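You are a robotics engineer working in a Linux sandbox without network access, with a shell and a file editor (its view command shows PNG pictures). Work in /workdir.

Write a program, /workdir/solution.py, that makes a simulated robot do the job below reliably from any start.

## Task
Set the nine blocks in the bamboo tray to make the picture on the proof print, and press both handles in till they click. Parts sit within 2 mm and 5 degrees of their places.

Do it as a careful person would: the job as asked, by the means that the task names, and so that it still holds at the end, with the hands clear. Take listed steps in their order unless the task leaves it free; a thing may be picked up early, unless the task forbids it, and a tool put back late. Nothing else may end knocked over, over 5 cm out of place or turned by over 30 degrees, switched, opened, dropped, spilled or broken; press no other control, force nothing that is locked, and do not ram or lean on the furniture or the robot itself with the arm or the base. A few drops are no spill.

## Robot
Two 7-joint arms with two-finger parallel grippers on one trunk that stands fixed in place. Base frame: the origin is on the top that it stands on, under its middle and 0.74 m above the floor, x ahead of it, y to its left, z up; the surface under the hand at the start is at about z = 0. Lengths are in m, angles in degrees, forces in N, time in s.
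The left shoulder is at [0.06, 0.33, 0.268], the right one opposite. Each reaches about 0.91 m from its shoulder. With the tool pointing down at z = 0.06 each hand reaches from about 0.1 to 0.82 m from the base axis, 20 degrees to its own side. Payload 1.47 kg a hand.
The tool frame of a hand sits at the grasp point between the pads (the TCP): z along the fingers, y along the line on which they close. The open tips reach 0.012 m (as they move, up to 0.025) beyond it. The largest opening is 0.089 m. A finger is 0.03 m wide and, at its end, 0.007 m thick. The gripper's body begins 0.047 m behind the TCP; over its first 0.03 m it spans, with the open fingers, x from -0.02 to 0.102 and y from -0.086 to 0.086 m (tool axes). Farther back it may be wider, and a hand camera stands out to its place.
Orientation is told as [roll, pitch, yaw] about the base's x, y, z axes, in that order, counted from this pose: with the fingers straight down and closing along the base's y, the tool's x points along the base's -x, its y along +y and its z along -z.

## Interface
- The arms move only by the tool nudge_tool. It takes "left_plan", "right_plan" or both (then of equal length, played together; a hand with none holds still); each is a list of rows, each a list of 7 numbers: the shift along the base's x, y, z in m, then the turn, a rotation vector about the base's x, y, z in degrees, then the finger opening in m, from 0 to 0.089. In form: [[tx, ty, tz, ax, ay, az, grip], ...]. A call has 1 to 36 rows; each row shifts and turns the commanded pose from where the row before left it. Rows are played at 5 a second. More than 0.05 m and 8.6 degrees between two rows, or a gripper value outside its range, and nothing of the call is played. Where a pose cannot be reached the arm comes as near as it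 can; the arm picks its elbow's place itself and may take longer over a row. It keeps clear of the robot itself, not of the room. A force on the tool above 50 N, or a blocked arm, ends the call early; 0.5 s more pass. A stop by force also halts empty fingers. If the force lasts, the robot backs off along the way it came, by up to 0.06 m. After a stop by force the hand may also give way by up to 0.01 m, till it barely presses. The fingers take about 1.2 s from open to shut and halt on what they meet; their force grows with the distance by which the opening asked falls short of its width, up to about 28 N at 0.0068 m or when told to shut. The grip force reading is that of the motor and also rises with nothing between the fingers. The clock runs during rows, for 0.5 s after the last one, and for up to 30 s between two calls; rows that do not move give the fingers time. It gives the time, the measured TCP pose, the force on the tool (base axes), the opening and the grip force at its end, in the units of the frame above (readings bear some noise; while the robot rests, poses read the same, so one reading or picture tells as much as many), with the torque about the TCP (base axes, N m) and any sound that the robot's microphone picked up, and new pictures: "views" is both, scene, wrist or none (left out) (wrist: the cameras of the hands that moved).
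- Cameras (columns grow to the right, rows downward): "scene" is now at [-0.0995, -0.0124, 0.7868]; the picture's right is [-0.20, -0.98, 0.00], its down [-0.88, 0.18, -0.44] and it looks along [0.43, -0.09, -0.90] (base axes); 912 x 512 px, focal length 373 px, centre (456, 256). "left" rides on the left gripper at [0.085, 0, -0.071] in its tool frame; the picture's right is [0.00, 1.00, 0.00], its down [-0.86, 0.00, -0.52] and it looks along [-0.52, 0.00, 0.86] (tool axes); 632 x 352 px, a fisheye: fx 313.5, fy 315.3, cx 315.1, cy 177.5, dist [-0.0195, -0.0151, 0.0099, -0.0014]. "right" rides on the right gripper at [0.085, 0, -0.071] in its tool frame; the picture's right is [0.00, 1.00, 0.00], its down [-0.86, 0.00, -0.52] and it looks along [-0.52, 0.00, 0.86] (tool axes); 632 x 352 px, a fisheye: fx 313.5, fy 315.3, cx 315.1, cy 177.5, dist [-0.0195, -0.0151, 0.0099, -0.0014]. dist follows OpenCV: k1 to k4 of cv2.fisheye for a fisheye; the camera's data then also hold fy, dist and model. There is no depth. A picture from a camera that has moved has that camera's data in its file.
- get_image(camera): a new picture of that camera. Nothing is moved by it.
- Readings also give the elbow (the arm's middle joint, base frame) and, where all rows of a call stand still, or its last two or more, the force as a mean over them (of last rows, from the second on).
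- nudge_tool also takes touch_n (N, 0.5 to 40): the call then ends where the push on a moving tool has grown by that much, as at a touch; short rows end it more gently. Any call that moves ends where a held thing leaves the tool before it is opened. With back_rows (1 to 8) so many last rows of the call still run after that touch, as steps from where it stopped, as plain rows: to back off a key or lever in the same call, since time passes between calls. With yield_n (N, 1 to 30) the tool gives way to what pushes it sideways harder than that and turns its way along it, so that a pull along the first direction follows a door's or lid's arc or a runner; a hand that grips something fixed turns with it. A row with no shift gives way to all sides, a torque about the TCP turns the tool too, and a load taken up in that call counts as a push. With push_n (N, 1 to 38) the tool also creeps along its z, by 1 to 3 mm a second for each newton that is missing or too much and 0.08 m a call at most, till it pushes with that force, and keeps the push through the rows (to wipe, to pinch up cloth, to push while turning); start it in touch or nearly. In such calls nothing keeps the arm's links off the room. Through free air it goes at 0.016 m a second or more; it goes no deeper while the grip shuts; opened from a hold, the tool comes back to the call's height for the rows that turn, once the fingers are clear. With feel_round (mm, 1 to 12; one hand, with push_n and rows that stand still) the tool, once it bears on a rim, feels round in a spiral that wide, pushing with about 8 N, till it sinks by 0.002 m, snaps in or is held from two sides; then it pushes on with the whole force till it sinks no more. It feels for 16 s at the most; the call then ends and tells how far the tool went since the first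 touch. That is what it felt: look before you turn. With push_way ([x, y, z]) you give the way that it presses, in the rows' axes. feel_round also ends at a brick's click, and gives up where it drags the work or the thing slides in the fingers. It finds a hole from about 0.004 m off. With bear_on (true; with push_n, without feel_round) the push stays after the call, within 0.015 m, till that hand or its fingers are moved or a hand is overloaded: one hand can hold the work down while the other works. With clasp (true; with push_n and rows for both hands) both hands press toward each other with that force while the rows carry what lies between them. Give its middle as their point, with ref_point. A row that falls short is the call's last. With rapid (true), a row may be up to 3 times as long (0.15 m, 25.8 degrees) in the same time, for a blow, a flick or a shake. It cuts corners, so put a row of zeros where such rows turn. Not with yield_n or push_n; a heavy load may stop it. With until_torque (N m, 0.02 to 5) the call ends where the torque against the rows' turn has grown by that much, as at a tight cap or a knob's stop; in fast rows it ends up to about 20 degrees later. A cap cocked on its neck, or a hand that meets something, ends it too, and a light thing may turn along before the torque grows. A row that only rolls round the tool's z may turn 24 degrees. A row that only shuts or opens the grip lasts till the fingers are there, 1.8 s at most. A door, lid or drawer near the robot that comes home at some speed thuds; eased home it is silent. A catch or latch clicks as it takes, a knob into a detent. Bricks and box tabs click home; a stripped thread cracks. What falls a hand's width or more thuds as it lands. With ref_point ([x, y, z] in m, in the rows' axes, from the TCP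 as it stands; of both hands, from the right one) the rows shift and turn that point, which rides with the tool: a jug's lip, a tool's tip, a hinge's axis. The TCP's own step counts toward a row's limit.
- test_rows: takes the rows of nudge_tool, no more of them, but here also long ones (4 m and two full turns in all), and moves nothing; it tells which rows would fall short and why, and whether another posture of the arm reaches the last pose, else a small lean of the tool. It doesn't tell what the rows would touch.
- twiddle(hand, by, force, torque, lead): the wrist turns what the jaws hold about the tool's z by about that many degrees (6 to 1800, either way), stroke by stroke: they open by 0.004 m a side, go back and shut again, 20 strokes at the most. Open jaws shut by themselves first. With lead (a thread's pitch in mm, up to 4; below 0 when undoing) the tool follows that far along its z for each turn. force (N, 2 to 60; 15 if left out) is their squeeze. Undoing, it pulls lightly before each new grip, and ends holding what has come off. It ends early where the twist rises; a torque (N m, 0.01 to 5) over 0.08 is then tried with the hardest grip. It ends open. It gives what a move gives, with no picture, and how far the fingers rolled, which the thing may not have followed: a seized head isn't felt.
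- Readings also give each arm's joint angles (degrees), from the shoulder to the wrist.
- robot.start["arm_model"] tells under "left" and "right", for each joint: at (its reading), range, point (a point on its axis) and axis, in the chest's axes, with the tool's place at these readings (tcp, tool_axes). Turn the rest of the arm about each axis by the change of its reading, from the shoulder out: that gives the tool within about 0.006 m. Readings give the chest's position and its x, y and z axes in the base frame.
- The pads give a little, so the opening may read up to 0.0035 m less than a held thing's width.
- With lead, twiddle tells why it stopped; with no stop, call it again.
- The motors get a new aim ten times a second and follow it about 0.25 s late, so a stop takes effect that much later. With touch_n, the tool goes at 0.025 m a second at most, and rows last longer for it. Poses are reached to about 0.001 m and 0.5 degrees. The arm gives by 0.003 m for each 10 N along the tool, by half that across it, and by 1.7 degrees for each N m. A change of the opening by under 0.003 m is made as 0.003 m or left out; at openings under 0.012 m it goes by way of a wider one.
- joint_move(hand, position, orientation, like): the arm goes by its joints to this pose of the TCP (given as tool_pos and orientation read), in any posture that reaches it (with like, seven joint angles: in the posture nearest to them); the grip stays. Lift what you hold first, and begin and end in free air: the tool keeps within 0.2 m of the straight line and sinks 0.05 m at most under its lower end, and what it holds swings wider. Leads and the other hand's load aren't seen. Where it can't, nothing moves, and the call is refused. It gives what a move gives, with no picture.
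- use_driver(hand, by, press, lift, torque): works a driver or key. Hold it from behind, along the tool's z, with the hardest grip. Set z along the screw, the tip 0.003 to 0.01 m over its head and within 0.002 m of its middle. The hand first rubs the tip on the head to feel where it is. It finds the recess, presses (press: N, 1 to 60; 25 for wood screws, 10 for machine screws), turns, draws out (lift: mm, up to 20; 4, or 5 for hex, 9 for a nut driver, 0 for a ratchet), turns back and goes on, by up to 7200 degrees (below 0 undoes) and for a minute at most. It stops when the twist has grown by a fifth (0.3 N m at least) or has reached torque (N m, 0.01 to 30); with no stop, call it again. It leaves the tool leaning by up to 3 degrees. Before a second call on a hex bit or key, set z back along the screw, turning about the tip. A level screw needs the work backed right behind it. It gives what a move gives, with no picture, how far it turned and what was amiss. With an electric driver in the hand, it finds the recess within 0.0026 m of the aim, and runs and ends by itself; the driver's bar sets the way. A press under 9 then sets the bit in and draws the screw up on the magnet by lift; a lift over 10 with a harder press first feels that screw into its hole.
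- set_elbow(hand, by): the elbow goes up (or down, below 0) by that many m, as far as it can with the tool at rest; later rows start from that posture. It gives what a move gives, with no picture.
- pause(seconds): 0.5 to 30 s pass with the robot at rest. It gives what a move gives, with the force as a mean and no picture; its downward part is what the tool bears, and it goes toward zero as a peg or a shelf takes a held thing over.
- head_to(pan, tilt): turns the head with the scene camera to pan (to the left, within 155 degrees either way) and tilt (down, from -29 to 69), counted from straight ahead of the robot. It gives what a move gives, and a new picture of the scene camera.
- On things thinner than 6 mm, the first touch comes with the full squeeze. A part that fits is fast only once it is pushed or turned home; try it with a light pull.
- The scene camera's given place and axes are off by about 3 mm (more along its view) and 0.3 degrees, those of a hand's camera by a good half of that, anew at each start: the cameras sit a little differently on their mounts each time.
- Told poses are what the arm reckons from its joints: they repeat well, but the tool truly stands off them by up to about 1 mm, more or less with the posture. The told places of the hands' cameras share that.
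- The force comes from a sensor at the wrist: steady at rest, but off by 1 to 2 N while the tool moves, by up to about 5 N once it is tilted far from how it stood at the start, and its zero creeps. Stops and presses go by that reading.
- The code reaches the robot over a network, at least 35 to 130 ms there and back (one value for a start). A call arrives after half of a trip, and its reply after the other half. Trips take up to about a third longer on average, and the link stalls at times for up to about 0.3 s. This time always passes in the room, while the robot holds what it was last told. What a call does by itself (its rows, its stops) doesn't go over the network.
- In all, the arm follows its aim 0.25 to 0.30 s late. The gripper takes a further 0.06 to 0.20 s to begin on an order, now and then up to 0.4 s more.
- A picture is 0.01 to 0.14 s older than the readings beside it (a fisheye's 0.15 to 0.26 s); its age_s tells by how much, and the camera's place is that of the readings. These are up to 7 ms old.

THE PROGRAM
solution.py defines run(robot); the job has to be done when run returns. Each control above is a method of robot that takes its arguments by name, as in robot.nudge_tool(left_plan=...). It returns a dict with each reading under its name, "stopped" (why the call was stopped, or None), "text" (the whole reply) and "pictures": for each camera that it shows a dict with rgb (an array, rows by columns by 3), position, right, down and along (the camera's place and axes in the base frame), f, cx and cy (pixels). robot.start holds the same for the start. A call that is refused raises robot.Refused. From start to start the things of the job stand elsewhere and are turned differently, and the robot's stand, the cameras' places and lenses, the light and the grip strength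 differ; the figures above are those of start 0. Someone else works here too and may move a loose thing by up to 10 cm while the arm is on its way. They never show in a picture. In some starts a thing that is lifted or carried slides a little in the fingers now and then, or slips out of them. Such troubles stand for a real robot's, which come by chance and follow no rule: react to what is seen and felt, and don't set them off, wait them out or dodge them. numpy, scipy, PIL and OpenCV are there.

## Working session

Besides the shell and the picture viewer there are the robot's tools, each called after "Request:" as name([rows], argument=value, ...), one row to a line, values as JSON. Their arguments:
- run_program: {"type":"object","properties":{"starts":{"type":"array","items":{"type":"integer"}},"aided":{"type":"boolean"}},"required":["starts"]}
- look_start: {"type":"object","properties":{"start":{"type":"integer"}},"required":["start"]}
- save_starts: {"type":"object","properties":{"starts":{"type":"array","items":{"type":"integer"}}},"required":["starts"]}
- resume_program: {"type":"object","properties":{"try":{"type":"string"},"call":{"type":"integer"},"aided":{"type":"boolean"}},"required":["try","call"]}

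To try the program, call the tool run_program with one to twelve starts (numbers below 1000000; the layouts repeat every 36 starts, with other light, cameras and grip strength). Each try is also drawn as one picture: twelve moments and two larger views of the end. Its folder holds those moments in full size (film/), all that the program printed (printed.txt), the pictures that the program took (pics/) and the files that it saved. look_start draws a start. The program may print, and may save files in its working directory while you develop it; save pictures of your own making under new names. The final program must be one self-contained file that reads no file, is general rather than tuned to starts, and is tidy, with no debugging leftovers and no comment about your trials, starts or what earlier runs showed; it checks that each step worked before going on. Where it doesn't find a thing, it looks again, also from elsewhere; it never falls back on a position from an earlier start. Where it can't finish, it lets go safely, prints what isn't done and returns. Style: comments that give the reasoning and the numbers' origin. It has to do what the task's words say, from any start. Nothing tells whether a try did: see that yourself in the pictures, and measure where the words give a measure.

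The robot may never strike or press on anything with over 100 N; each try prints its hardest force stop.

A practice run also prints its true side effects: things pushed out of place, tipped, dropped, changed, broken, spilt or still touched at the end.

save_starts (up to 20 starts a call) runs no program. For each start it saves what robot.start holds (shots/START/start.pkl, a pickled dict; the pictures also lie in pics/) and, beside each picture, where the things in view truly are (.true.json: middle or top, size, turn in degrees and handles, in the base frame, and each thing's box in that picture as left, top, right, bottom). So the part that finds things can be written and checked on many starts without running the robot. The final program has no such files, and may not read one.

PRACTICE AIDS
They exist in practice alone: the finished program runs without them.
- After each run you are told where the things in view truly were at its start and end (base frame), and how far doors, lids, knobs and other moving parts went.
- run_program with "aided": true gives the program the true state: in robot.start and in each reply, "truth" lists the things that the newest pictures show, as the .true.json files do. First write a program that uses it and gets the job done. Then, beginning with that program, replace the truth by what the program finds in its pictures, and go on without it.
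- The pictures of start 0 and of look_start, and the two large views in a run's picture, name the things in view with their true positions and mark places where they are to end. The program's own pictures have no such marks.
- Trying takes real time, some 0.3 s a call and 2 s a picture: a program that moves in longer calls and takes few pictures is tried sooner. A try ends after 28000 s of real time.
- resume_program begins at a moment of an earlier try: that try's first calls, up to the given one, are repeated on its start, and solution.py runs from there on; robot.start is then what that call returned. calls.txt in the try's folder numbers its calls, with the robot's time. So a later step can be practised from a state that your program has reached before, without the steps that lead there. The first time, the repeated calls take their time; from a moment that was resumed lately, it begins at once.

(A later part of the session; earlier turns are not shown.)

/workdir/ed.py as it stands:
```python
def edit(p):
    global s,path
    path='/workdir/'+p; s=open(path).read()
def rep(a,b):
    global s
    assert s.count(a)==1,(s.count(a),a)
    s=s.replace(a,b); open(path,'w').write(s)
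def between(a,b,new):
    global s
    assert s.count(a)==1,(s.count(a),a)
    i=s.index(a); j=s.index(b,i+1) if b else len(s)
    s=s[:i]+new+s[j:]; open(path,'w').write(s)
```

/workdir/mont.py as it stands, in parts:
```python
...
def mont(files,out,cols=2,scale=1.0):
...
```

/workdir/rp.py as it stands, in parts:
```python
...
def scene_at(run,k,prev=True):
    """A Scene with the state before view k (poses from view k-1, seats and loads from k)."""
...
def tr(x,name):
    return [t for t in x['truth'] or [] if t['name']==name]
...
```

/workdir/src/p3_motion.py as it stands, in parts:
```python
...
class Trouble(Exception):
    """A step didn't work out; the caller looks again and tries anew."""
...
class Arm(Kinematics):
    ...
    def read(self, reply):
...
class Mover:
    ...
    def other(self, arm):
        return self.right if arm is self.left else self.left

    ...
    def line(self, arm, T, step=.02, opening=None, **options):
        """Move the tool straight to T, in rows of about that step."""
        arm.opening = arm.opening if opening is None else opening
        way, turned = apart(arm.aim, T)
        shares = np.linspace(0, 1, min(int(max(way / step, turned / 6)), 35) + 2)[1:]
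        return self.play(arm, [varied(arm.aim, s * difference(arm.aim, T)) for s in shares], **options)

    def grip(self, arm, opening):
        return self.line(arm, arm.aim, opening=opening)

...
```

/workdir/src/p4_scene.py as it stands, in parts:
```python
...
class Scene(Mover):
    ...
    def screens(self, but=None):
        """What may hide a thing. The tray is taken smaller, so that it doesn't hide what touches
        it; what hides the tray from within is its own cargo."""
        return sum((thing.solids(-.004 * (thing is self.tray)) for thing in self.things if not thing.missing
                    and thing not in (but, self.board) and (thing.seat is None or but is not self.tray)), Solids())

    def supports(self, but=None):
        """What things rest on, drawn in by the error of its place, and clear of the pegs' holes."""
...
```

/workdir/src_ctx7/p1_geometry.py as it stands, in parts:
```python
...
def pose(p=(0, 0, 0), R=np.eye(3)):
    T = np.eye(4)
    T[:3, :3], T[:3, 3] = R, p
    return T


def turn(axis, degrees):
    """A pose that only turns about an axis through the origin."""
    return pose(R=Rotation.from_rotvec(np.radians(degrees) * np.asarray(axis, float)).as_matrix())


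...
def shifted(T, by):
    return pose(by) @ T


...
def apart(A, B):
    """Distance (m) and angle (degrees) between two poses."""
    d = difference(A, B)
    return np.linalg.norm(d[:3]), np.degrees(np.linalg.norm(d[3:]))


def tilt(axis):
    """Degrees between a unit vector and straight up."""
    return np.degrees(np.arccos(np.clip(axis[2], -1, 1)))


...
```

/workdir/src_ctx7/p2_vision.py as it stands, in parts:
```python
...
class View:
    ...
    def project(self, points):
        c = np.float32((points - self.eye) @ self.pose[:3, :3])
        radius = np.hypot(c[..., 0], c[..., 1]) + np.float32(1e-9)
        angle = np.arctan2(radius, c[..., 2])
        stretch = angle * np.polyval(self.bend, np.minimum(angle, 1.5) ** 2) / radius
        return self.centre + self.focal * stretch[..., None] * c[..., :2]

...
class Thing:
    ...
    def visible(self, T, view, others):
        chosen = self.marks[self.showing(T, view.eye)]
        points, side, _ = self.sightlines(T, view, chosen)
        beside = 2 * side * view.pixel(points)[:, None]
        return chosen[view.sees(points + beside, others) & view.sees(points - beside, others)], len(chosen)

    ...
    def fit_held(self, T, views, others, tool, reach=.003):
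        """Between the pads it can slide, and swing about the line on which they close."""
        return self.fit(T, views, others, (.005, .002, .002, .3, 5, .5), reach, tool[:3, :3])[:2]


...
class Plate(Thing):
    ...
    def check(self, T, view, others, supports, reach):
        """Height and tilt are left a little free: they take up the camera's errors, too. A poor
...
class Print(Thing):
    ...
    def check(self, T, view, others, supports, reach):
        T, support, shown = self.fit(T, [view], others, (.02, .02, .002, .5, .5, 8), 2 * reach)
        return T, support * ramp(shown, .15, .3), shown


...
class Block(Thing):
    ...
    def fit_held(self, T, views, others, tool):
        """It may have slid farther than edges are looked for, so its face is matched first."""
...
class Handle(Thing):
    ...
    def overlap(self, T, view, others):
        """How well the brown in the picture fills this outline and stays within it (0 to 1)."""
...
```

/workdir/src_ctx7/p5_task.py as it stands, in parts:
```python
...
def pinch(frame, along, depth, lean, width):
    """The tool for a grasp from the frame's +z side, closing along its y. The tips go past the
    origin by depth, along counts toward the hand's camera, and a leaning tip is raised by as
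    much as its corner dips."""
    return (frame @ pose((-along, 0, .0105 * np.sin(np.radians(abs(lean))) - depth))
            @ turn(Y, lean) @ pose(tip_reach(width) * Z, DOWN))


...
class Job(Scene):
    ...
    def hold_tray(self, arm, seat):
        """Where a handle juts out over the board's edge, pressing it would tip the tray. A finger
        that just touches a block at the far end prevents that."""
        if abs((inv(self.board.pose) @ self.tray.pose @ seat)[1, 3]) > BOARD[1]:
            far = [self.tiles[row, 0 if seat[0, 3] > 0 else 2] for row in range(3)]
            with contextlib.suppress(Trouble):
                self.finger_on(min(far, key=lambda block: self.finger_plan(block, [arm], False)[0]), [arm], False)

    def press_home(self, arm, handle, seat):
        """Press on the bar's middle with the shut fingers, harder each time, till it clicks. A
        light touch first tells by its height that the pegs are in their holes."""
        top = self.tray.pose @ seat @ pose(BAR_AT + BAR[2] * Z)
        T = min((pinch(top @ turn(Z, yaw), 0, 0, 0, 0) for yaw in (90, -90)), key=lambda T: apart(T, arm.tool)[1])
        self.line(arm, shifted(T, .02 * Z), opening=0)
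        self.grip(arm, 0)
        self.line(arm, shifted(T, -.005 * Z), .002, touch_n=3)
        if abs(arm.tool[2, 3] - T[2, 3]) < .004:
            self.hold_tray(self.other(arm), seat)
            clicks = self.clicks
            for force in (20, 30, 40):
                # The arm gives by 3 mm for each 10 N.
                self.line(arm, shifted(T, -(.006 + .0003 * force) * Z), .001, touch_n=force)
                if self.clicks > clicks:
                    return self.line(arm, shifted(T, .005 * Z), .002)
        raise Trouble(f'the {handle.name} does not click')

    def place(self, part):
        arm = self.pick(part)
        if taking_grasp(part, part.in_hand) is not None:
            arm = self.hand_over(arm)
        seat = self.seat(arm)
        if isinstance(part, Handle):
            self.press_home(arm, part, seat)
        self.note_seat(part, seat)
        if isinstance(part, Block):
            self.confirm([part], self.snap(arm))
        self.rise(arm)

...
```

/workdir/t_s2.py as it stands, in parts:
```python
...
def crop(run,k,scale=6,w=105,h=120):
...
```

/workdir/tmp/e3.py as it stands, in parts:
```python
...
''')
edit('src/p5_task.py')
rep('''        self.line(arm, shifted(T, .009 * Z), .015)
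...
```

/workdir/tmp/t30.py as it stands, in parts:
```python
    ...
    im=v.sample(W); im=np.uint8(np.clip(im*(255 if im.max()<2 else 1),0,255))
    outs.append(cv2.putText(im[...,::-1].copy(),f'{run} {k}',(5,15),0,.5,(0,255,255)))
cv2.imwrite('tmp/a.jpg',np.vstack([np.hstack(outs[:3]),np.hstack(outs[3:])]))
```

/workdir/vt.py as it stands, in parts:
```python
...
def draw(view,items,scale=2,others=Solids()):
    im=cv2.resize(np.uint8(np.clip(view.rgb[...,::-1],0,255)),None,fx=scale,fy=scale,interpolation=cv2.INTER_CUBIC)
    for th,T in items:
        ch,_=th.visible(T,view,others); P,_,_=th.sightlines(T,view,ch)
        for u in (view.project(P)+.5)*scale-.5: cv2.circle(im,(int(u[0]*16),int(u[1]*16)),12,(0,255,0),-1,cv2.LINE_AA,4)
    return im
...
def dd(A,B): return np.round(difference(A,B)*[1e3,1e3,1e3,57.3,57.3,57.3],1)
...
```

Request:
resume_program(try="runs/023_start23", call=559, aided=true)

```text
start 23: the program ran to its end; ended at 846 s after 17 calls; force stops 0; side effects: none; picture: runs/024_start23/film.png
truly, at the start (base frame, m): bamboo tray middle [0.315, -0.1, 0.019], turned -90.0 degrees; blue picture block middle [0.198, -0.412, 0.017], turned 46.0 degrees; white picture block middle [0.241, 0.288, 0.006], turned -124.0 degrees; yellow picture block middle [0.569, 0.215, 0.006], turned -150.0 degrees; green picture block middle [0.335, -0.285, 0.017], turned 23.0 degrees; red picture block middle [0.412, 0.144, 0.017], turned 2.0 degrees; orange picture block middle [0.312, 0.155, 0.017], turned 130.0 degrees; teal picture block middle [0.343, -0.478, 0.011], turned -108.0 degrees; purple picture block middle [0.56, 0.115, 0.006], turned -83.0 degrees; pink picture block middle [0.146, 0.08, 0.006], turned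 -50.0 degrees; tray handle middle [0.136, -0.217, 0.013], turned 164.0 degrees; tray handle middle [0.399, -0.426, 0.018], turned -81.0 degrees; picture work board middle [0.31, -0.1, 0.011], turned -90.0 degrees; proof print middle [0.597, -0.162, 0.133], turned -78.0 degrees
truly, at the end (base frame, m): bamboo tray middle [0.315, -0.1, 0.019], turned -90.0 degrees; blue picture block middle [0.375, -0.04, 0.029], turned -90.0 degrees; white picture block middle [0.375, -0.1, 0.029], turned -90.0 degrees; yellow picture block middle [0.376, -0.159, 0.029], turned -90.0 degrees; green picture block middle [0.316, -0.04, 0.029], turned -89.0 degrees; red picture block middle [0.315, -0.099, 0.029], turned -90.0 degrees; orange picture block middle [0.315, -0.16, 0.029], turned -90.0 degrees; teal picture block middle [0.255, -0.041, 0.029], turned -90.0 degrees; purple picture block middle [0.255, -0.101, 0.029], turned -90.0 degrees; pink picture block middle [0.255, -0.16, 0.029], turned -90.0 degrees; tray handle middle [0.315, -0.208, 0.042], turned 90.0 degrees; tray handle middle [0.315, 0.008, 0.041], turned -90.0 degrees; picture work board middle [0.31, -0.1, 0.011], turned -90.0 degrees; proof print middle [0.597, -0.162, 0.133], turned -78.0 degrees
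.7] [-0.04, 0.05, 0.03] [31.3, 41.3, 42.3, 93.4, -31.3, 58.1, 83.7] stopped in row 11 (left hand): the force 
0 826.5 [0.3146, -0.2091, 0.0888] [-0.2, -0.3, -179.9] [0.2, 0.5, 2.7] [-0.04, 0.04, 0.01] [31.3, 41.3, 42.2, 93.4, -31.3, 58.1, 83.7] None 
1 827.6 [0.3146, -0.2094, 0.0888] [-0.2, -0.3, -179.9] [0.1, 0.8, 4.3] [-0.02, 0.06, 0.01] [31.4, 41.3, 42.2, 93.4, -31.3, 58.1, 83.7] None 
2 828.9 [0.3147, -0.2094, 0.0887] [-0.2, -0.2, -179.9] [0.3, 1.3, 5.6] [-0.06, 0.05, -0.02] [31.4, 41.3, 42.2, 93.4, -31.4, 58.0, 83.7] None 
3 830.1 [0.3147, -0.2099, 0.0888] [-0.1, -0.2, -179.9] [0.3, 1.1, 7.0] [0.03, 0.09, 0.0] [31.4, 41.3, 42.2, 93.4, -31.4, 57.9, 83.7] None 
4 831.3 [0.3147, -0.2099, 0.0887] [0.0, -0.2, -180.0] [0.1, 1.3, 8.3] [0.04, 0.1, -0.01] [31.4, 41.3, 42.2, 93.5, -31.4, 57.8, 83.7] None 
5 832.5 [0.3149, -0.2105, 0.0887] [0.0, -0.2, -179.9] [0.1, 1.6, 9.8] [0.04, 0.13, 0.02] [31.5, 41.4, 42.1, 93.3, -31.4, 57.8, 83.8] None 
6 833.7 [0.315, -0.211, 0.0887] [0.0, -0.2, -179.9] [-0.1, 1.8, 11.3] [0.05, 0.13, 0.01] [31.5, 41.4, 42.1, 93.2, -31.4, 57.8, 83.8] None 
7 834.9 [0.315, -0.2109, 0.0886] [0.1, -0.1, -179.9] [-0.1, 1.9, 12.6] [0.04, 0.1, 0.01] [31.5, 41.4, 42.1, 93.4, -31.4, 57.7, 83.8] None 
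8 836.0 [0.3148, -0.2112, 0.0883] [0.1, -0.1, -180.0] [-0.5, 2.4, 14.3] [0.02, 0.07, -0.02] [31.5, 41.4, 42.1, 93.3, -31.5, 57.6, 83.8] None 
9 837.2 [0.3147, -0.2115, 0.0881] [0.2, 0.0, 180.0] [-0.7, 2.4, 15.4] [0.02, 0.05, -0.03] [31.6, 41.4, 42.1, 93.3, -31.5, 57.5, 83.8] None 
10 838.4 [0.3147, -0.2122, 0.0883] [0.2, 0.0, 179.9] [-0.9, 2.4, 16.7] [0.06, 0.05, -0.07] [31.7, 41.5, 42.0, 93.3, -31.6, 57.5, 83.8] None 
11 839.6 [0.3148, -0.2124, 0.0883] [0.3, 0.0, 179.9] [-1.6, 2.8, 18.4] [0.05, 0.06, -0.09] [31.6, 41.5, 42.0, 93.2, -31.6, 57.5, 83.7] None 
12 840.8 [0.3148, -0.2124, 0.0883] [0.3, 0.0, 179.9] [-1.4, 2.8, 18.4] [0.05, 0.08, -0.07] [31.6, 41.5, 42.0, 93.2, -31.6, 57.5, 83.7] None 
13 842.0 [0.3148, -0.2125, 0.0883] [0.2, 0.0, 179.9] [-2.1, 4.3, 20.4] [0.08, 0.08, -0.06] [31.7, 41.5, 42.0, 93.2, -31.6, 57.5, 83.7] None 
14 843.1 [0.3149, -0.2126, 0.0882] [0.2, 0.0, 179.9] [-2.3, 5.1, 22.0] [0.11, 0.1, -0.07] [31.7, 41.6, 42.0, 93.1, -31.6, 57.6, 83.7] None 
15 844.3 [0.3149, -0.2129, 0.0881] [0.2, 0.0, 179.9] [-2.6, 6.0, 23.8] [0.14, 0.11, -0.07] [31.8, 41.6, 42.0, 93.0, -31.6, 57.6, 83.7] None 
up 845.9 [0.3146, -0.2084, 0.0927] [-0.3, -0.3, -179.9] [-0.1, 0.2, 0.1] [-0.06, -0.03, 0.03] [31.4, 40.7, 42.1, 93.5, -30.7, 58.3, 83.4] None
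```

```bash
cd /workdir && cat > solution.py <<'E'
import numpy as np
def run(robot):
    def show(r, tag):
        print(tag, r['time'], r['left_tool_pos'], r['left_ft_force'], str(r['stopped'])[:40], 'SNAP' if 'snap' in r['text'] else '')
    r = robot.start
    show(r, 'start')
    touch, idle, way = np.array(r['left_tool_pos']), np.array(r['left_ft_force']), np.zeros(3)
    while 'snap' not in r['text'] and r['left_ft_force'][2] - idle[2] < 42 and not (r['stopped'] and way.any()):
        step = (touch - r['left_tool_pos'] + .00015 * (r['left_ft_force'] - idle)) * (1, 1, 0) - (0, 0, .002)
        step = np.round(step, 4); way += step
        r = robot.nudge_tool(left_plan=[[*step.tolist(), 0, 0, 0, 0]])
        show(r, np.round(1e3 * way, 1))
    r = robot.nudge_tool(left_plan=[[*((-way + (0, 0, .005)) / 5).tolist(), 0, 0, 0, 0]] * 5)
    show(r, 'up')
E
```

```text
(no output)
```

Request:
resume_program(try="runs/023_start23", call=559)

```text
start 23: the program ran to its end; ended at 832 s after 8 calls; force stops 0; side effects: none; picture: runs/025_start23/film.png
truly, at the start (base frame, m): bamboo tray middle [0.315, -0.1, 0.019], turned -90.0 degrees; blue picture block middle [0.198, -0.412, 0.017], turned 46.0 degrees; white picture block middle [0.241, 0.288, 0.006], turned -124.0 degrees; yellow picture block middle [0.569, 0.215, 0.006], turned -150.0 degrees; green picture block middle [0.335, -0.285, 0.017], turned 23.0 degrees; red picture block middle [0.412, 0.144, 0.017], turned 2.0 degrees; orange picture block middle [0.312, 0.155, 0.017], turned 130.0 degrees; teal picture block middle [0.343, -0.478, 0.011], turned -108.0 degrees; purple picture block middle [0.56, 0.115, 0.006], turned -83.0 degrees; pink picture block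 middle [0.146, 0.08, 0.006], turned -50.0 degrees; tray handle middle [0.136, -0.217, 0.013], turned 164.0 degrees; tray handle middle [0.399, -0.426, 0.018], turned -81.0 degrees; picture work board middle [0.31, -0.1, 0.011], turned -90.0 degrees; proof print middle [0.597, -0.162, 0.133], turned -78.0 degrees
truly, at the end (base frame, m): bamboo tray middle [0.315, -0.1, 0.019], turned -90.0 degrees; blue picture block middle [0.375, -0.04, 0.029], turned -90.0 degrees; white picture block middle [0.375, -0.1, 0.029], turned -90.0 degrees; yellow picture block middle [0.376, -0.159, 0.029], turned -90.0 degrees; green picture block middle [0.316, -0.04, 0.029], turned -89.0 degrees; red picture block middle [0.315, -0.099, 0.029], turned -90.0 degrees; orange picture block middle [0.315, -0.16, 0.029], turned -90.0 degrees; teal picture block middle [0.255, -0.041, 0.029], turned -90.0 degrees; purple picture block middle [0.255, -0.1, 0.029], turned -90.0 degrees; pink picture block middle [0.255, -0.16, 0.029], turned -90.0 degrees; tray handle middle [0.315, -0.208, 0.041], turned 90.0 degrees; tray handle middle [0.315, 0.008, 0.041], turned -90.0 degrees; picture work board middle [0.31, -0.1, 0.011], turned -90.0 degrees; proof print middle [0.597, -0.162, 0.133], turned -78.0 degrees
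start 825.2 [0.3146, -0.209, 0.0889] [0.4, 0.2, 0.7] stopped in row 11 (left hand): the force 
[ 0.  0. -2.] 826.0 [0.3146, -0.2095, 0.0886] [0.2, 0.6, 3.5] None 
[ 0.   0.6 -4. ] 826.8 [0.3146, -0.2094, 0.0886] [0.1, 1.2, 5.9] None 
[ 0.   1.2 -6. ] 827.6 [0.3146, -0.2099, 0.0885] [0.0, 1.5, 8.9] None 
[-0.1  2.3 -8. ] 828.4 [0.3147, -0.2092, 0.0884] [-0.2, 1.2, 11.3] None 
[ -0.3   2.7 -10. ] 829.2 [0.3148, -0.2098, 0.0884] [-0.3, 1.5, 14.3] None 
[ -0.6   3.7 -12. ] 830.0 [0.3148, -0.2092, 0.0883] [-0.6, 1.4, 17.0] None 
[ -1.    4.1 -14. ] 830.7 [0.3147, -0.209, 0.0874] [-0.2, 2.2, 19.0] None SNAP
up 832.3 [0.3143, -0.2089, 0.0934] [0.2, 0.1, 0.1] None
```

```bash
cd /workdir && python3 - <<'E'
from ed import *
edit('src/p5_task.py')
between('''    def press_home(self, arm, handle, seat):''','''    def place(self, part):''','''    def press(self, arm):
        """Press down till something clicks, with 42 N at most, and ease off again. The arm gives
        by 3 to 7 mm for each 10 N, and sideways too. A slanted push jams the pegs, so each step
        of 2 mm also takes back what the tool has strayed and what pushes it aside."""
        clicks, touch, idle, way = self.clicks, arm.tool[:3, 3], arm.force, 0 * Z
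        while self.clicks == clicks and (arm.force - idle)[2] < 42 and arm.tool[2, 3] > touch[2] - .006:
            step = (touch - arm.tool[:3, 3] + .00015 * (arm.force - idle)) * (1, 1, 0) - .002 * Z
            way += step
            if self.line(arm, shifted(arm.aim, step))['stopped'] or way[2] < -.04:
                break
        self.line(arm, shifted(arm.aim, .005 * Z - way), .004)
        return self.clicks > clicks

    def press_home(self, arm, handle, seat):
        """Press on the bar's middle with the shut fingers. A light touch first tells by its
        height that the pegs are in their holes."""
        top = self.tray.pose @ seat @ pose(BAR_AT + BAR[2] * Z)
        T = min((pinch(top @ turn(Z, yaw), 0, 0, 0, 0) for yaw in (90, -90)), key=lambda T: apart(T, arm.tool)[1])
        self.line(arm, shifted(T, .02 * Z), opening=0)
        self.grip(arm, 0)
        self.line(arm, shifted(T, -.005 * Z), .002, touch_n=3)
        if abs(arm.tool[2, 3] - T[2, 3]) > .004:
            raise Trouble(f'the {handle.name} is not in its holes')
        self.hold_tray(self.other(arm), seat)
        if not self.press(arm):
            raise Trouble(f'the {handle.name} does not click')

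''')
E
f(){ awk -v a=$2 -v b=$3 '$1>=a && $1<=b' runs/023_start$1/log.txt | grep -v -E "view .*s$|touch z|OFF|in hand" | cut -c1-${4:-230}; }; echo 26; f 26 380 735; f 26 825 880; echo 20; f 20 730 1000
```

```text
26
 397.0   SEAT purple err -1.9 0.9 -1.2 yaw 0.2 tilt 0
 399.8 == PICK white
 411.3   close_on left white (0.2553 0.1375 0.0171 y-46.0 t0.5) err 0.3 1.5 0.1 yaw -0.0 tilt 0 cost 0 yaw -90 lean 0 at [0.    0.    0.022] open 0.060
 441.6   SEAT white err 0.5 1.0 -1.2 yaw 0.3 tilt 0
 444.4 == PICK orange
 454.7   close_on left orange (0.4204 0.1916 0.0134 y27.6 t14.8) err 1.4 1.6 -0.6 yaw 0.6 tilt 16 cost 0 yaw 180 lean 0 at [0.    0.    0.022] open 0.060
 465.4   CALL 335 joint_move ['heard: thud'] stopped (left hand): the held thing left the tool; the commanded pose is now the measured one [0.4378, 0.1092, 0.1648] [0.2698, -0.3596, 0.3999]
 465.4   TROUBLE the block in row 2, column 3 slipped out of the fingers
 468.4 view 53 call 338 left eye [0.543 0.149 0.298] 0.9s found orange(0.4404 0.1055 0.0186 y73.9 t2.7)err 0.4 3.5 1.6 yaw 0.9 tilt 0
 468.4 == PICK orange
 476.6   close_on left orange (0.4403 0.1044 0.0171 y73.6 t0.3) err 0.3 2.4 0.1 yaw 0.6 tilt 0 cost 0 yaw 180 lean 0 at [0.    0.    0.022] open 0.060
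 489.6   CALL 353 joint_move [] stopped (left hand): the held thing left the tool; the commanded pose is now the measured one [0.313, -0.127, 0.1173] [0.2696, -0.3598, 0.3999]
 489.6   TROUBLE the block in row 2, column 3 slipped out of the fingers
 554.3 view 65 call 389 right eye [ 0.361 -0.517  0.299] 1.1s found orange(0.3185 -0.1872 0.0503 y-159.5 t18.6)err 0.5 -5.2 9.3 yaw 15.5 tilt 180
 554.3 == PICK orange
 564.3 view 66 call 394 right eye [ 0.333 -0.124  0.202] 2.3s LOST orange
 587.7 view 70 call 406 right eye [ 0.266 -0.222  0.298] 3.5s found back(0.3172 -0.1821 0.0419 y5.4 t3.7)err -0.8 -0.1 0.9 yaw 0.4 tilt 180
 587.7   TROUBLE the block in row 2, column 3 is nowhere to be seen
 587.7 == PICK back
 599.9   close_on right back (0.3166 -0.1821 0.0396 y4.8 t0.3) err -1.4 -0.1 -1.4 yaw -0.2 tilt 180 cost 40 yaw -0 lean 0 at [0.    0.008 0.022] open 0.060
 608.6   HANDOVER from right
 625.4   TROUBLE the block that lies face down is not seen in the fingers
 625.4   SET ASIDE back
 648.1 == PICK back
 661.1   close_on right back (0.2878 0.0525 0.0169 y119.3 t0.2) err -0.2 0.5 -0.1 yaw -0.7 tilt 180 cost 0 yaw 90 lean 0 at [0.    0.    0.022] open 0.060
 669.3   HANDOVER from right
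 675.1   REFUSED 458 right it found no way there; from [-53.3, -5.7, 98.1, 134.8, 30.5, 49.6, 60.9] like [-57.   4.  88. 138.  41.  54.  17.]
 675.1   TROUBLE joint_move was refused: it found no way there; nothing moved
 692.4   close_on left back (0.3803 -0.1005 0.1505 y-89.8 t90.2) err -0.7 -3.5 0.5 yaw 89.2 tilt 90 cost 0 yaw 0 lean 180 at [ 0.     0.    -0.022] open 0.062
 707.5   handed; width 0.0461 F [-1.4  2.1 -0.3]
 707.5   SET ASIDE back
 726.9 view 77 call 486 left eye [0.495 0.06  0.299] 0.2s found orange(0.3836 0.0512 0.0229 y-180.0 t165.9)err -0.4 2.2 5.9 yaw 0.0 tilt 0
 726.9 == PICK orange
 730.7 view 78 call 489 left eye [0.479 0.108 0.298] 0.2s found orange(0.3844 0.0529 0.0253 y-178.4 t163.0)err 0.4 3.9 8.3 yaw 1.6 tilt 0
 730.7   DRAG orange (0.3844 0.0529 0.0253 y-178.4 t163.0) err 0.4 3.9 8.3 yaw 1.6 tilt 0
 730.7   TROUBLE there is no room to take the block in row 2, column 3
 730.7 == PICK orange
 829.5 view 88 call 519 left eye [ 0.352 -0.056  0.299] 0.3s found orange(0.3841 0.0514 0.0231 y178.9 t166.2)err 0.1 2.4 6.1 yaw -1.1 tilt 0
 829.5   DRAG orange (0.3841 0.0514 0.0231 y178.9 t166.2) err 0.1 2.4 6.1 yaw -1.1 tilt 0
 829.5   TROUBLE there is no room to take the block in row 2, column 3
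 829.5 == PICK orange
 840.5 view 89 call 522 left eye [ 0.386 -0.058  0.299] 0.7s found orange(0.3843 0.0506 0.0183 y-179.3 t3.1)err 0.3 1.6 1.3 yaw 0.7 tilt 0
 850.4   close_on left orange (0.3832 0.0504 0.0172 y179.8 t0.4) err -0.8 1.4 0.2 yaw -0.2 tilt 0 cost 0 yaw 180 lean 0 at [0.    0.    0.022] open 0.060
 877.9   SEAT orange err -0.7 0.1 -0.9 yaw 0.3 tilt 0
20
 754.7   PRESS (0.3355 0.0159 0.0401 y87.5 t0.1) err 0.5 -0.1 -1.9 yaw -0.5 tilt 0
 759.9   HOLD jut -118 left (0.3883 0.0860 0.1212 y1.9 t131.9) [-0.4  1.  -1.6]
 762.6   CALL 491 nudge_tool ['heard: snap'] stopped in row 11 (right hand): the force on the tool changed by as much as was asked; the commanded pose now  [0.3883, 0.0861, 0.1212] [0.3342, 0.017, 0.0877]
 763.9   SEAT handle 2 err 0.2 -0.1 -0.9 yaw -0.3 tilt 0
 764.9 == PICK handle 1
 776.8 view 69 call 499 right eye [ 0.494 -0.136  0.294] 0.4s found handle 1(0.4517 -0.2392 0.0134 y-0.5 t108.1)err -1.3 -1.2 -2.6 yaw -0.5 tilt 115
 776.8   DRAG handle 1 (0.4517 -0.2392 0.0134 y-0.5 t108.1) err -1.3 -1.2 -2.6 yaw -0.5 tilt 115
 820.7   dragged to (0.4517 -0.2842 0.0134 y-0.5 t108.1)
 823.8 view 70 call 508 right eye [ 0.35  -0.239  0.293] 2.7s found handle 1(0.4551 -0.2586 0.0133 y-2.3 t108.0)err -0.9 -1.6 -0.7 yaw -0.3 tilt 110
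 832.9   DRAG handle 1 (0.4560 -0.2576 0.0135 y-2.9 t108.1) err -0.0 -0.6 -0.5 yaw -0.9 tilt 110
 875.8   dragged to (0.4560 -0.2776 0.0135 y-2.9 t108.1)
 880.0 view 72 call 521 right eye [ 0.443 -0.168  0.294] 2.5s found handle 1(0.4548 -0.2629 0.0136 y-2.3 t108.0)err -2.2 -0.9 -0.4 yaw -0.3 tilt 110
 888.9   TROUBLE the hands could not get at the handle 1
 888.9 == PICK handle 1
 899.0   close_on right handle 1 (0.4561 -0.2616 0.0114 y-2.4 t102.0) err -0.9 0.4 -2.6 yaw -0.4 tilt 110 cost 531 yaw 180 lean 102 at [-0.025 -0.01   0.01 ] open 0.021
 904.0   held width 0.0168
 907.6   TROUBLE the handle 1 cannot be seated from this grasp
 907.6   SET ASIDE handle 1
 925.1 == PICK handle 1
 940.0   close_on right handle 1 (0.3845 0.1262 0.0178 y-2.1 t90.0) err 0.5 1.2 -0.2 yaw 8.9 tilt 90 cost 20 yaw 135 lean 90 at [-0.021 -0.015  0.016] open 0.030
 947.9   HANDOVER from right
 963.3   close_on left handle 1 (0.3190 0.0985 0.1089 y64.8 t45.1) err -1.0 -1.5 -1.1 yaw -0.2 tilt 45 cost 0 yaw 0 lean 0 at [-0.     0.019  0.033] open 0.030
 976.6   POSTURE 573 right from [-48.6, 75.8, 134.7, 132.7, -65.9, 95.0, 39.2] like [-39.  93. 169. 113. -29. 157. -66.] got [-119.6, 63.0, 153.9, 124.1, -25.4, 114.0, -142.9] 4.4s
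 981.0   TROUBLE the right arm came out in another posture
 990.3   handed; width 0.014 F [-0.5  1.3 -1.3]
```

```bash
cd /workdir && f(){ awk -v a=$2 -v b=$3 '$1>=a && $1<=b' runs/023_start$1/log.txt | grep -v -E "touch z|OFF|in hand" | cut -c1-${4:-230}; }; echo 21; f 21 780 990; echo 28; grep -n TROUBLE runs/023_start28/log.txt | cut -c1-150;  f 28 790 990; echo 26; f 26 489 626 200
```

```text
21
 783.3   PRESS (0.3493 0.0236 0.0405 y-87.6 t0.4) err -1.7 0.6 -1.5 yaw -0.6 tilt 0
 788.4   HOLD jut -121 right (0.3021 -0.0464 0.1262 y178.0 t134.6) [-0.5  0.5  0.2]
 790.9   CALL 533 nudge_tool ['heard: snap'] stopped in row 10 (left hand): the force on the tool changed by as much as was asked; the commanded pose now l [0.3491, 0.0234, 0.0873] [0.3021, -0.0464, 0.1262]
 792.1   SEAT handle 1 err -0.9 0.7 -1.1 yaw -0.6 tilt 0
 793.2 == PICK handle 2
 806.8 view 71 call 542 right eye [0.295 0.004 0.295] 0.4s found handle 2(0.3672 -0.0827 0.0177 y95.8 t90.0)err 0.2 1.3 -0.3 yaw -1.2 tilt 90
 806.8   DRAG handle 2 (0.3672 -0.0827 0.0177 y95.8 t90.0) err 0.2 1.3 -0.3 yaw -1.2 tilt 90
 850.4   dragged to (0.3672 -0.0627 0.0177 y95.8 t90.0)
 853.6 view 72 call 552 right eye [0.404 0.043 0.295] 2.4s found handle 2(0.3675 -0.0818 0.0177 y96.1 t90.0)err 0.5 1.2 -0.3 yaw -29.9 tilt 90
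 862.6 view 73 call 555 right eye [ 0.463 -0.022  0.295] 0.4s found handle 2(0.3675 -0.0824 0.0181 y95.7 t90.0)err 0.5 0.6 0.1 yaw -30.3 tilt 90
 862.6   DRAG handle 2 (0.3675 -0.0824 0.0181 y95.7 t90.0) err 0.5 0.6 0.1 yaw -30.3 tilt 90
 904.6   dragged to (0.3816 -0.0683 0.0181 y95.7 t90.0)
 907.7 view 74 call 564 right eye [ 0.492 -0.045  0.296] 2.3s found handle 2(0.3732 -0.0790 0.0177 y95.8 t90.0)err 0.2 -1.0 -0.3 yaw -31.2 tilt 90
 916.0 view 75 call 568 right eye [ 0.47  -0.046  0.18 ] 2.4s
 921.1 view 76 call 571 right eye [ 0.471 -0.058  0.136] 2.3s LOST handle 2
 925.0   TROUBLE the hands could not get at the handle 2
 928.0 view 77 call 575 right eye [0.454 0.001 0.295] 0.4s found handle 2(0.3731 -0.0786 0.0180 y94.9 t90.0)err 0.1 -0.6 -0.0 yaw -32.1 tilt 90
 928.0 == PICK handle 2
 939.2 view 78 call 580 right eye [ 0.305 -0.1    0.177] 2.1s LOST handle 2
 945.2 view 79 call 583 right eye [0.305 0.01  0.295] 0.4s found handle 2(0.3731 -0.0786 0.0180 y94.9 t90.0)err 0.1 -0.6 -0.0 yaw -32.1 tilt 90
 952.3 view 80 call 587 right eye [ 0.272 -0.066  0.18 ] 0.3s
 955.3 view 81 call 590 right eye [ 0.272 -0.078  0.137] 2.2s LOST handle 2
 962.5 view 82 call 594 right eye [ 0.291 -0.002  0.296] 0.4s found handle 2(0.3721 -0.0777 0.0178 y96.7 t89.9)err -0.9 0.3 -0.2 yaw -30.3 tilt 90
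 979.4 view 83 call 602 left eye [ 0.475 -0.08   0.182] 0.5s
 982.6 view 84 call 605 left eye [ 0.474 -0.083  0.141] 0.3s
 982.6   close_on left handle 2 (0.3717 -0.0769 0.0179 y95.9 t90.0) err -1.3 1.1 -0.1 yaw -31.1 tilt 90 cost 60 yaw 135 lean 90 at [ 0.021 -0.015  0.016] open 0.021
28
119: 437.0   TROUBLE the right arm has no posture for it
142: 534.3   TROUBLE the tray is not where it was
172: 769.9   TROUBLE the hands could not get at the handle 2
191: 882.8   TROUBLE no clear way for the right arm
217: 996.5   TROUBLE no clear way for the right arm
 792.2 view 80 call 521 right eye [ 0.303 -0.249  0.121] 2.6s LOST handle 1
 800.7 view 81 call 525 right eye [ 0.275 -0.275  0.296] 0.6s found handle 1(0.3593 -0.3475 0.0181 y49.2 t90.1)err 0.3 -0.5 0.1 yaw 1.2 tilt 90
 808.8 view 82 call 530 right eye [ 0.446 -0.351  0.183] 0.5s
 812.1 view 83 call 533 right eye [ 0.438 -0.358  0.139] 2.9s LOST handle 1
 820.0 view 84 call 537 right eye [ 0.456 -0.398  0.297] 0.7s found handle 1(0.3583 -0.3474 0.0179 y49.2 t90.0)err -0.7 -0.4 -0.1 yaw 1.2 tilt 90
 830.6 view 85 call 542 right eye [ 0.318 -0.244  0.183] 0.6s
 834.0 view 86 call 545 right eye [ 0.313 -0.252  0.138] 0.5s
 834.0   close_on right handle 1 (0.3590 -0.3482 0.0178 y49.0 t90.1) err -0.0 -1.2 -0.2 yaw 1.0 tilt 90 cost 224 yaw 0 lean 77 at [-0.023  0.015  0.021] open 0.030
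 842.5   HANDOVER from right
 855.0 view 87 call 558 left eye [0.421 0.121 0.229] 0.1s
 855.0   close_on left handle 1 (0.3168 0.0018 0.1066 y90.1 t45.0) err -2.2 -3.2 1.6 yaw 0.1 tilt 32 cost 0 yaw 180 lean 0 at [-0.    -0.022  0.033] open 0.030
 871.4   handed; width 0.014 F [-0.2  1.2 -0.2]
 875.9 view 88 call 570 left eye [0.418 0.007 0.207] 0.1s
 882.8   TROUBLE no clear way for the right arm
 892.9 view 89 call 580 right eye [ 0.393 -0.165  0.196] 0.3s
 894.5 view 90 call 582 left eye [0.418 0.006 0.149] 0.2s
 903.7 view 91 call 590 right eye [ 0.393 -0.165  0.196] 0.4s
 905.4 view 92 call 592 left eye [0.419 0.009 0.146] 0.3s
 905.4   drops in True
 908.8   PRESS (0.3134 0.0081 0.0413 y90.3 t0.2) err -1.6 0.1 -0.7 yaw 0.3 tilt 0
 913.7   HOLD jut -123 right (0.4019 -0.0708 0.1422 y38.0 t127.6) [ 0.6 -0.4 -0.3]
 916.4   CALL 598 nudge_tool ['heard: snap'] stopped in row 10 (left hand): the force on the tool changed by as much as was asked; the commanded pose now l [0.3137, 0.0073, 0.0873] [0.402, -0.0708, 0.1422]
 917.6   SEAT handle 1 err -1.6 0.1 -0.7 yaw 0.3 tilt 0
 918.7 == PICK handle 2
 929.7 view 93 call 605 right eye [ 0.363 -0.493  0.296] 0.4s found handle 2(0.2491 -0.4856 0.0068 y93.3 t90.0)err -1.9 -1.6 -0.2 yaw -1.7 tilt 90
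 943.7 view 94 call 611 right eye [ 0.315 -0.465  0.18 ] 0.3s
 947.0 view 95 call 614 right eye [ 0.316 -0.465  0.128] 0.2s
 947.0   close_on right handle 2 (0.2507 -0.4850 0.0072 y94.0 t90.0) err -0.3 -1.0 0.2 yaw -1.0 tilt 90 cost 60 yaw 135 lean 90 at [-0.021  0.015  0.016] open 0.021
 955.2   HANDOVER from right
 965.7 view 96 call 626 left eye [0.48  0.122 0.229] 0.1s
 965.7   close_on left handle 2 (0.3782 0.0001 0.1071 y90.4 t45.1) err -1.8 -0.9 -0.9 yaw 0.4 tilt 45 cost 0 yaw 180 lean 0 at [-0.    -0.02   0.033] open 0.030
 982.1   handed; width 0.014 F [0.5 1.1 0.1]
 989.4 view 97 call 640 left eye [ 0.418 -0.207  0.207] 0.1s
26
 489.6   CALL 353 joint_move [] stopped (left hand): the held thing left the tool; the commanded pose is now the measured one [0.313, -0.127, 0.1173] [0.2696, -0.3598, 0.3999]
 489.6   TROUBLE the block in row 2, column 3 slipped out of the fingers
 493.8 view 56 call 356 left eye [ 0.424 -0.122  0.298] 2.3s
 498.8 view 57 call 359 left eye [ 0.425 -0.125  0.299] 2.3s
 504.0 view 58 call 362 left eye [ 0.428 -0.1    0.299] 2.7s
 513.9 view 59 call 367 right eye [ 0.401 -0.374  0.299] 2.3s
 520.5 view 60 call 370 right eye [ 0.247 -0.054  0.299] 1.0s
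 525.5 view 61 call 373 right eye [ 0.525 -0.311  0.299] 2.4s
 533.2 view 62 call 376 right eye [ 0.174 -0.231  0.299] 1.0s
 538.9 view 63 call 380 right eye [0.446 0.001 0.298] 1.0s
 548.3 view 64 call 385 left eye [0.282 0.33  0.299] 1.2s
 554.3 view 65 call 389 right eye [ 0.361 -0.517  0.299] 1.1s found orange(0.3185 -0.1872 0.0503 y-159.5 t18.6)err 0.5 -5.2 9.3 yaw 15.5 tilt 180
 554.3 == PICK orange
 564.3 view 66 call 394 right eye [ 0.333 -0.124  0.202] 2.3s LOST orange
 569.9 view 67 call 397 right eye [ 0.425 -0.15   0.298] 2.5s
 575.5 view 68 call 400 right eye [ 0.324 -0.075  0.298] 2.6s
 581.1 view 69 call 403 right eye [0.27  0.044 0.299] 2.7s
 587.7 view 70 call 406 right eye [ 0.266 -0.222  0.298] 3.5s found back(0.3172 -0.1821 0.0419 y5.4 t3.7)err -0.8 -0.1 0.9 yaw 0.4 tilt 180
 587.7   TROUBLE the block in row 2, column 3 is nowhere to be seen
 587.7 == PICK back
 596.5 view 71 call 411 right eye [ 0.315 -0.097  0.184] 1.2s
 599.9 view 72 call 414 right eye [ 0.309 -0.089  0.164] 1.2s
 599.9   close_on right back (0.3166 -0.1821 0.0396 y4.8 t0.3) err -1.4 -0.1 -1.4 yaw -0.2 tilt 180 cost 40 yaw -0 lean 0 at [0.    0.008 0.022] open 0.060
 608.6   HANDOVER from right
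 625.4 view 73 call 431 left eye [0.321 0.065 0.202] 1.1s
 625.4   TROUBLE the block that lies face down is not seen in the fingers
 625.4   SET ASIDE back
```

```bash
cd /workdir && export OMP_NUM_THREADS=1 && grep -c "LOST handle" runs/02[013]_start*/log.txt | tr '\n' ' ' | sed 's/runs\///g; s/\/log.txt//g'; cat > tmp/t34.py <<'E'
import sys; sys.path.insert(0,'/workdir')
from rp import *
import re
ims=[]
for f in sorted(glob.glob('runs/02[013]_start*/log.txt')):
    run=f.split('/')[1]
    for l in open(f):
        m=re.search(r'view (\d+) .*LOST (handle \d)',l)
        if m:
            k=int(m.group(1)); s,v,x,N=scene_at(run,k); h=N[m.group(2)]
            T0=h.pose; others=s.screens(h)
            T,q,shown=h.check(T0,v,others,s.supports(),.004)
            sup=h.fit(T,[v],others,(.003,.003,.0005,.5,.5,5),.0015)[1]
            c=min(tr(x,'tray handle'),key=lambda t:np.linalg.norm(t['centre']-T0[:3,3]))
            print(run,k,'eye z %.3f q %.2f shown %.2f sup %.2f ov %.2f'%(v.eye[2],q,shown,sup,h.overlap(T,v,others)),'err0',np.round(1e3*(T0[:3,3]-c['centre']),0),'err',np.round(1e3*(T[:3,3]-c['centre']),0),'tilt %.0f %.0f'%(tilt(T[:3,2]),c['tilt']))
            if np.linalg.norm(T0[:3,3]-c['centre'])<.008 and len(ims)<12:
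                im=draw(v,[(h,T)],1,others); u=v.project(T[:3,3]).astype(int); 
                pad=cv2.copyMakeBorder(im,200,200,200,200,0); crop=pad[u[1]+60:u[1]+340,u[0]+20:u[0]+380]
                ims.append(cv2.putText(crop.copy(),f'{run} {k}',(5,14),0,.45,(0,255,255),1))
mont(ims,'tmp/a.jpg',4)
E
python3 tmp/t34.py
```

```text
020_start1:0 020_start11:0 020_start19:0 020_start2:0 020_start34:5 020_start4:0 020_start5:1 020_start6:4 020_start7:0 020_start9:0 021_start0:0 021_start10:3 021_start12:0 021_start13:1 021_start14:1 021_start15:0 021_start16:1 021_start17:0 021_start18:0 021_start3:2 021_start34:0 021_start8:0 023_start20:1 023_start21:3 023_start22:0 023_start23:0 023_start24:0 023_start25:0 023_start26:0 023_start27:0 023_start28:6 023_start29:0 023_start30:0 023_start31:0 020_start34 72 eye z 0.180 q 0.00 shown 0.99 sup 0.06 ov 0.05 err0 [14. 10. 12.] err [16.  6.  7.] tilt 0 55
020_start34 73 eye z 0.297 q 0.42 shown 1.00 sup 0.67 ov 0.62 err0 [ 1. -1. -0.] err [1. 1. 0.] tilt 90 90
020_start34 148 eye z 0.299 q 0.43 shown 1.00 sup 0.71 ov 0.60 err0 [ 1. -0. -0.] err [ 1. -0. -0.] tilt 90 90
020_start34 164 eye z 0.299 q 0.36 shown 1.00 sup 0.62 ov 0.57 err0 [ 1. -0.  0.] err [-0. -0.  0.] tilt 90 90
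020_start34 182 eye z 0.298 q 0.42 shown 1.00 sup 0.72 ov 0.59 err0 [ 1. -1. -0.] err [ 1. -0.  0.] tilt 90 90
020_start5 79 eye z 0.173 q 0.40 shown 0.88 sup 0.42 ov 0.95 err0 [-2.  1. -2.] err [-2.  1. -2.] tilt 81 90
020_start6 96 eye z 0.180 q 0.51 shown 0.91 sup 0.52 ov 0.99 err0 [ 0. -1. -2.] err [-2.  0. -2.] tilt 102 108
020_start6 98 eye z 0.180 q 0.34 shown 0.91 sup 0.36 ov 0.97 err0 [-2. -0. -2.] err [ 2. -3. -6.] tilt 90 108
020_start6 100 eye z 0.180 q 0.41 shown 0.99 sup 0.41 ov 0.98 err0 [-0. -2. -6.] err [ 1. -2. -6.] tilt 90 108
020_start6 102 eye z 0.180 q 0.43 shown 0.96 sup 0.44 ov 0.97 err0 [-0. -1. -6.] err [-2.  0. -2.] tilt 102 108
021_start10 96 eye z 0.140 q 0.43 shown 0.84 sup 0.44 ov 0.99 err0 [-1.  2. -1.] err [-2.  1. -1.] tilt 72 66
021_start10 99 eye z 0.136 q 0.65 shown 0.88 sup 0.67 ov 0.99 err0 [-0. -1. -1.] err [ 0. -0. -1.] tilt 72 66
021_start10 102 eye z 0.136 q 0.36 shown 0.86 sup 0.39 ov 0.97 err0 [-1.  1. -1.] err [-1.  1. -1.] tilt 72 66
021_start13 70 eye z 0.147 q 0.45 shown 1.00 sup 0.50 ov 0.90 err0 [-1.  2.  0.] err [-1.  2.  0.] tilt 8 9
021_start14 74 eye z 0.177 q 0.47 shown 0.95 sup 0.48 ov 0.98 err0 [-1.  2. -3.] err [1. 1. 1.] tilt 102 89
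021_start16 22 eye z 0.121 q 0.43 shown 0.93 sup 0.49 ov 0.89 err0 [-1.  1. -0.] err [-1.  3.  0.] tilt 90 90
021_start3 21 eye z 0.176 q 0.41 shown 1.00 sup 0.42 ov 0.99 err0 [ 0.  0. -0.] err [ 1. -0.  0.] tilt 0 0
021_start3 70 eye z 0.127 q 0.27 shown 0.88 sup 0.29 ov 0.98 err0 [1. 1. 0.] err [2. 1. 0.] tilt 102 102
023_start20 24 eye z 0.136 q 0.44 shown 0.89 sup 0.54 ov 0.81 err0 [-2. -1. -1.] err [-2. -1. -0.] tilt 114 116
023_start21 76 eye z 0.136 q 0.37 shown 0.87 sup 0.40 ov 0.95 err0 [ 0. -1. -0.] err [1. 1. 0.] tilt 90 90
023_start21 78 eye z 0.177 q 0.42 shown 0.94 sup 0.46 ov 0.99 err0 [ 0. -1. -0.] err [-1.  0. -0.] tilt 90 90
023_start21 81 eye z 0.137 q 0.35 shown 0.87 sup 0.36 ov 0.99 err0 [-1.  0. -0.] err [-0.  0. -0.] tilt 90 90
023_start28 67 eye z 0.180 q 0.40 shown 0.83 sup 0.41 ov 0.96 err0 [ 2.  0. -0.] err [ 0. -0. -0.] tilt 90 90
023_start28 69 eye z 0.180 q 0.43 shown 0.96 sup 0.44 ov 0.98 err0 [ 1. -1.  0.] err [ 0.  0. -0.] tilt 90 90
023_start28 75 eye z 0.128 q 0.33 shown 0.81 sup 0.35 ov 0.96 err0 [ 0.  1. -0.] err [-0.  0.  0.] tilt 90 90
023_start28 77 eye z 0.180 q 0.39 shown 0.84 sup 0.41 ov 0.95 err0 [ 0.  1. -0.] err [1. 0. 0.] tilt 90 90
023_start28 80 eye z 0.121 q 0.41 shown 0.88 sup 0.41 ov 1.00 err0 [ 0. -2. -0.] err [ 0. -1.  0.] tilt 90 90
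023_start28 83 eye z 0.139 q 0.32 shown 0.87 sup 0.36 ov 0.98 err0 [-1. -0. -0.] err [-0. -0.  0.] tilt 90 90
```

View /workdir/tmp/a.jpg

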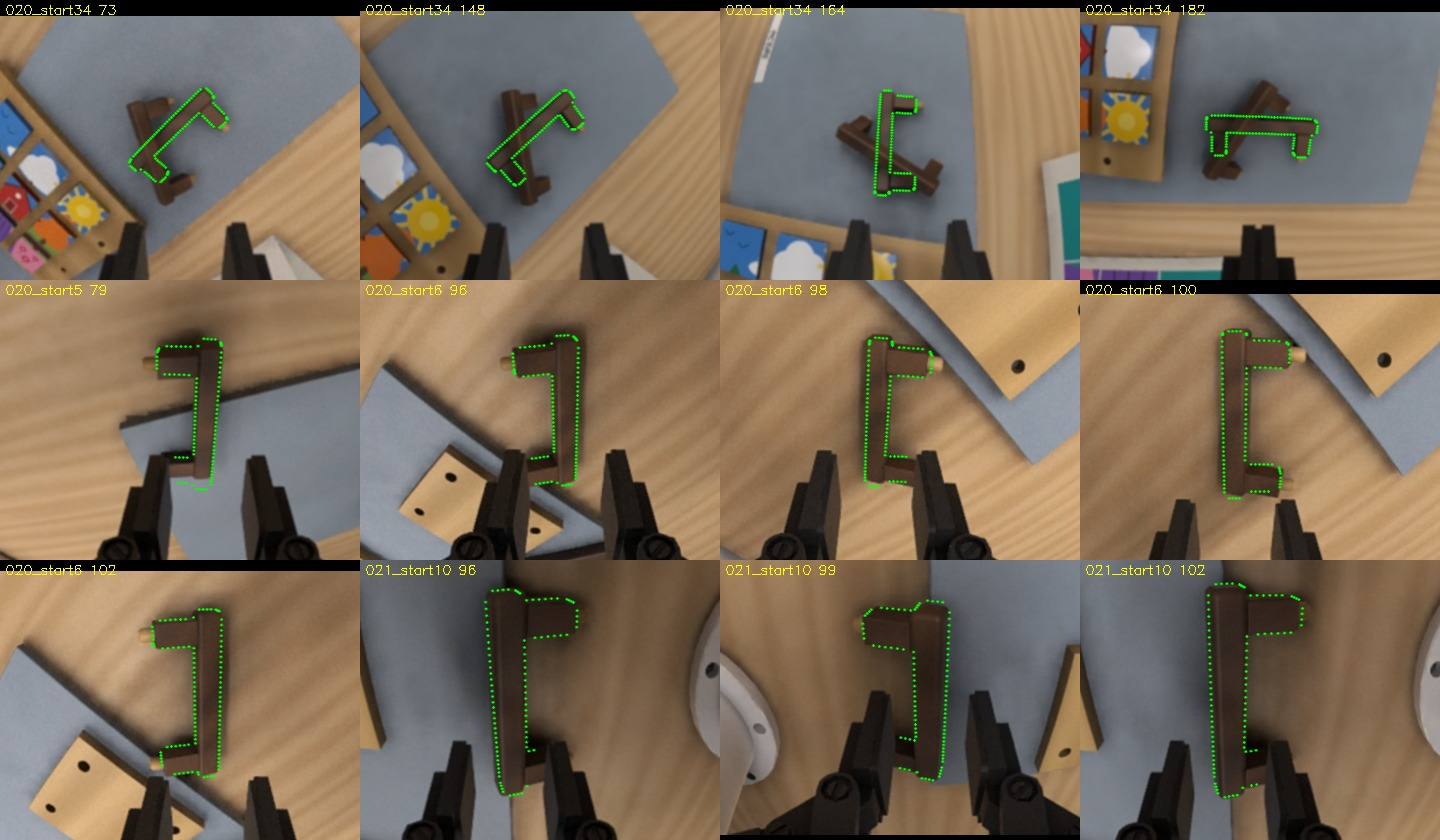

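```bash
cd /workdir && export OMP_NUM_THREADS=1 && cat > tmp/t35.py <<'E'
import sys; sys.path.insert(0,'/workdir')
from rp import *
import re
ims=[]
for f in sorted(glob.glob('runs/02[013]_start*/log.txt')):
    run=f.split('/')[1]; L=open(f).read().split('\n')
    for i,l in enumerate(L):
        if 'not seen in the fingers' in l and 'END' not in l or 'close_on' in l and ' back ' in l and 'lean 180' in l:
            j=max(j for j in range(i) if ' view ' in L[j]); k=int(re.search(r'view (\d+)',L[j]).group(1))
            s,v,x,N=scene_at(run,k); n,p=[(n,t) for n,t in N.items() if t.in_hand is not None][0]
            tool=p.pose@inv(p.in_hand)
            T,sup=p.fit_held(p.pose,[v],s.screens(p),tool)
            print(run,k,n,'FAIL' if 'seen' in l else 'ok','%.2f'%sup,dd(p.in_hand,inv(tool)@T),[len(a) if hasattr(a,'__len__') else a for a in p.visible(T,v,s.screens(p))])
            im=draw(v,[(p,T)],1.5,s.screens(p)); u=(1.5*v.project(T[:3,3])).astype(int)
            pad=cv2.copyMakeBorder(im,200,200,200,200,0); crop=pad[u[1]+60:u[1]+340,u[0]+20:u[0]+380]
            ims.append(cv2.putText(crop.copy(),f'{run} {k} %.2f'%sup,(5,14),0,.45,(0,255,255),1))
mont(ims[:12],'tmp/a.jpg',4)
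E
python3 tmp/t35.py
```

```text
020_start34 65 handle 2 FAIL 0.62 [ 1.9 -1.1  3.1 -0.1  5.6  0. ] [78, 103]
020_start34 71 handle 1 FAIL 0.50 [0.1 0.4 0.2 0.  0.2 0. ] [36, 103]
020_start6 57 back ok 0.83 [-3.2 -1.9 -0.1  0.   1.   0.1] [87, 98]
021_start13 76 handle 2 FAIL 0.53 [ -4.2   0.2  -4.4  -0.  -14.9   0. ] [32, 106]
023_start22 36 back ok 0.95 [-0.1 -1.1  0.  -0.   2.4  0.1] [86, 98]
023_start26 73 back FAIL 0.40 [-0.2 -0.2  0.   0.  -0.5  0.1] [86, 98]
023_start26 76 back ok 0.50 [ 0.4 -0.1 -0.4  0.   0.2 -0. ] [87, 98]
```

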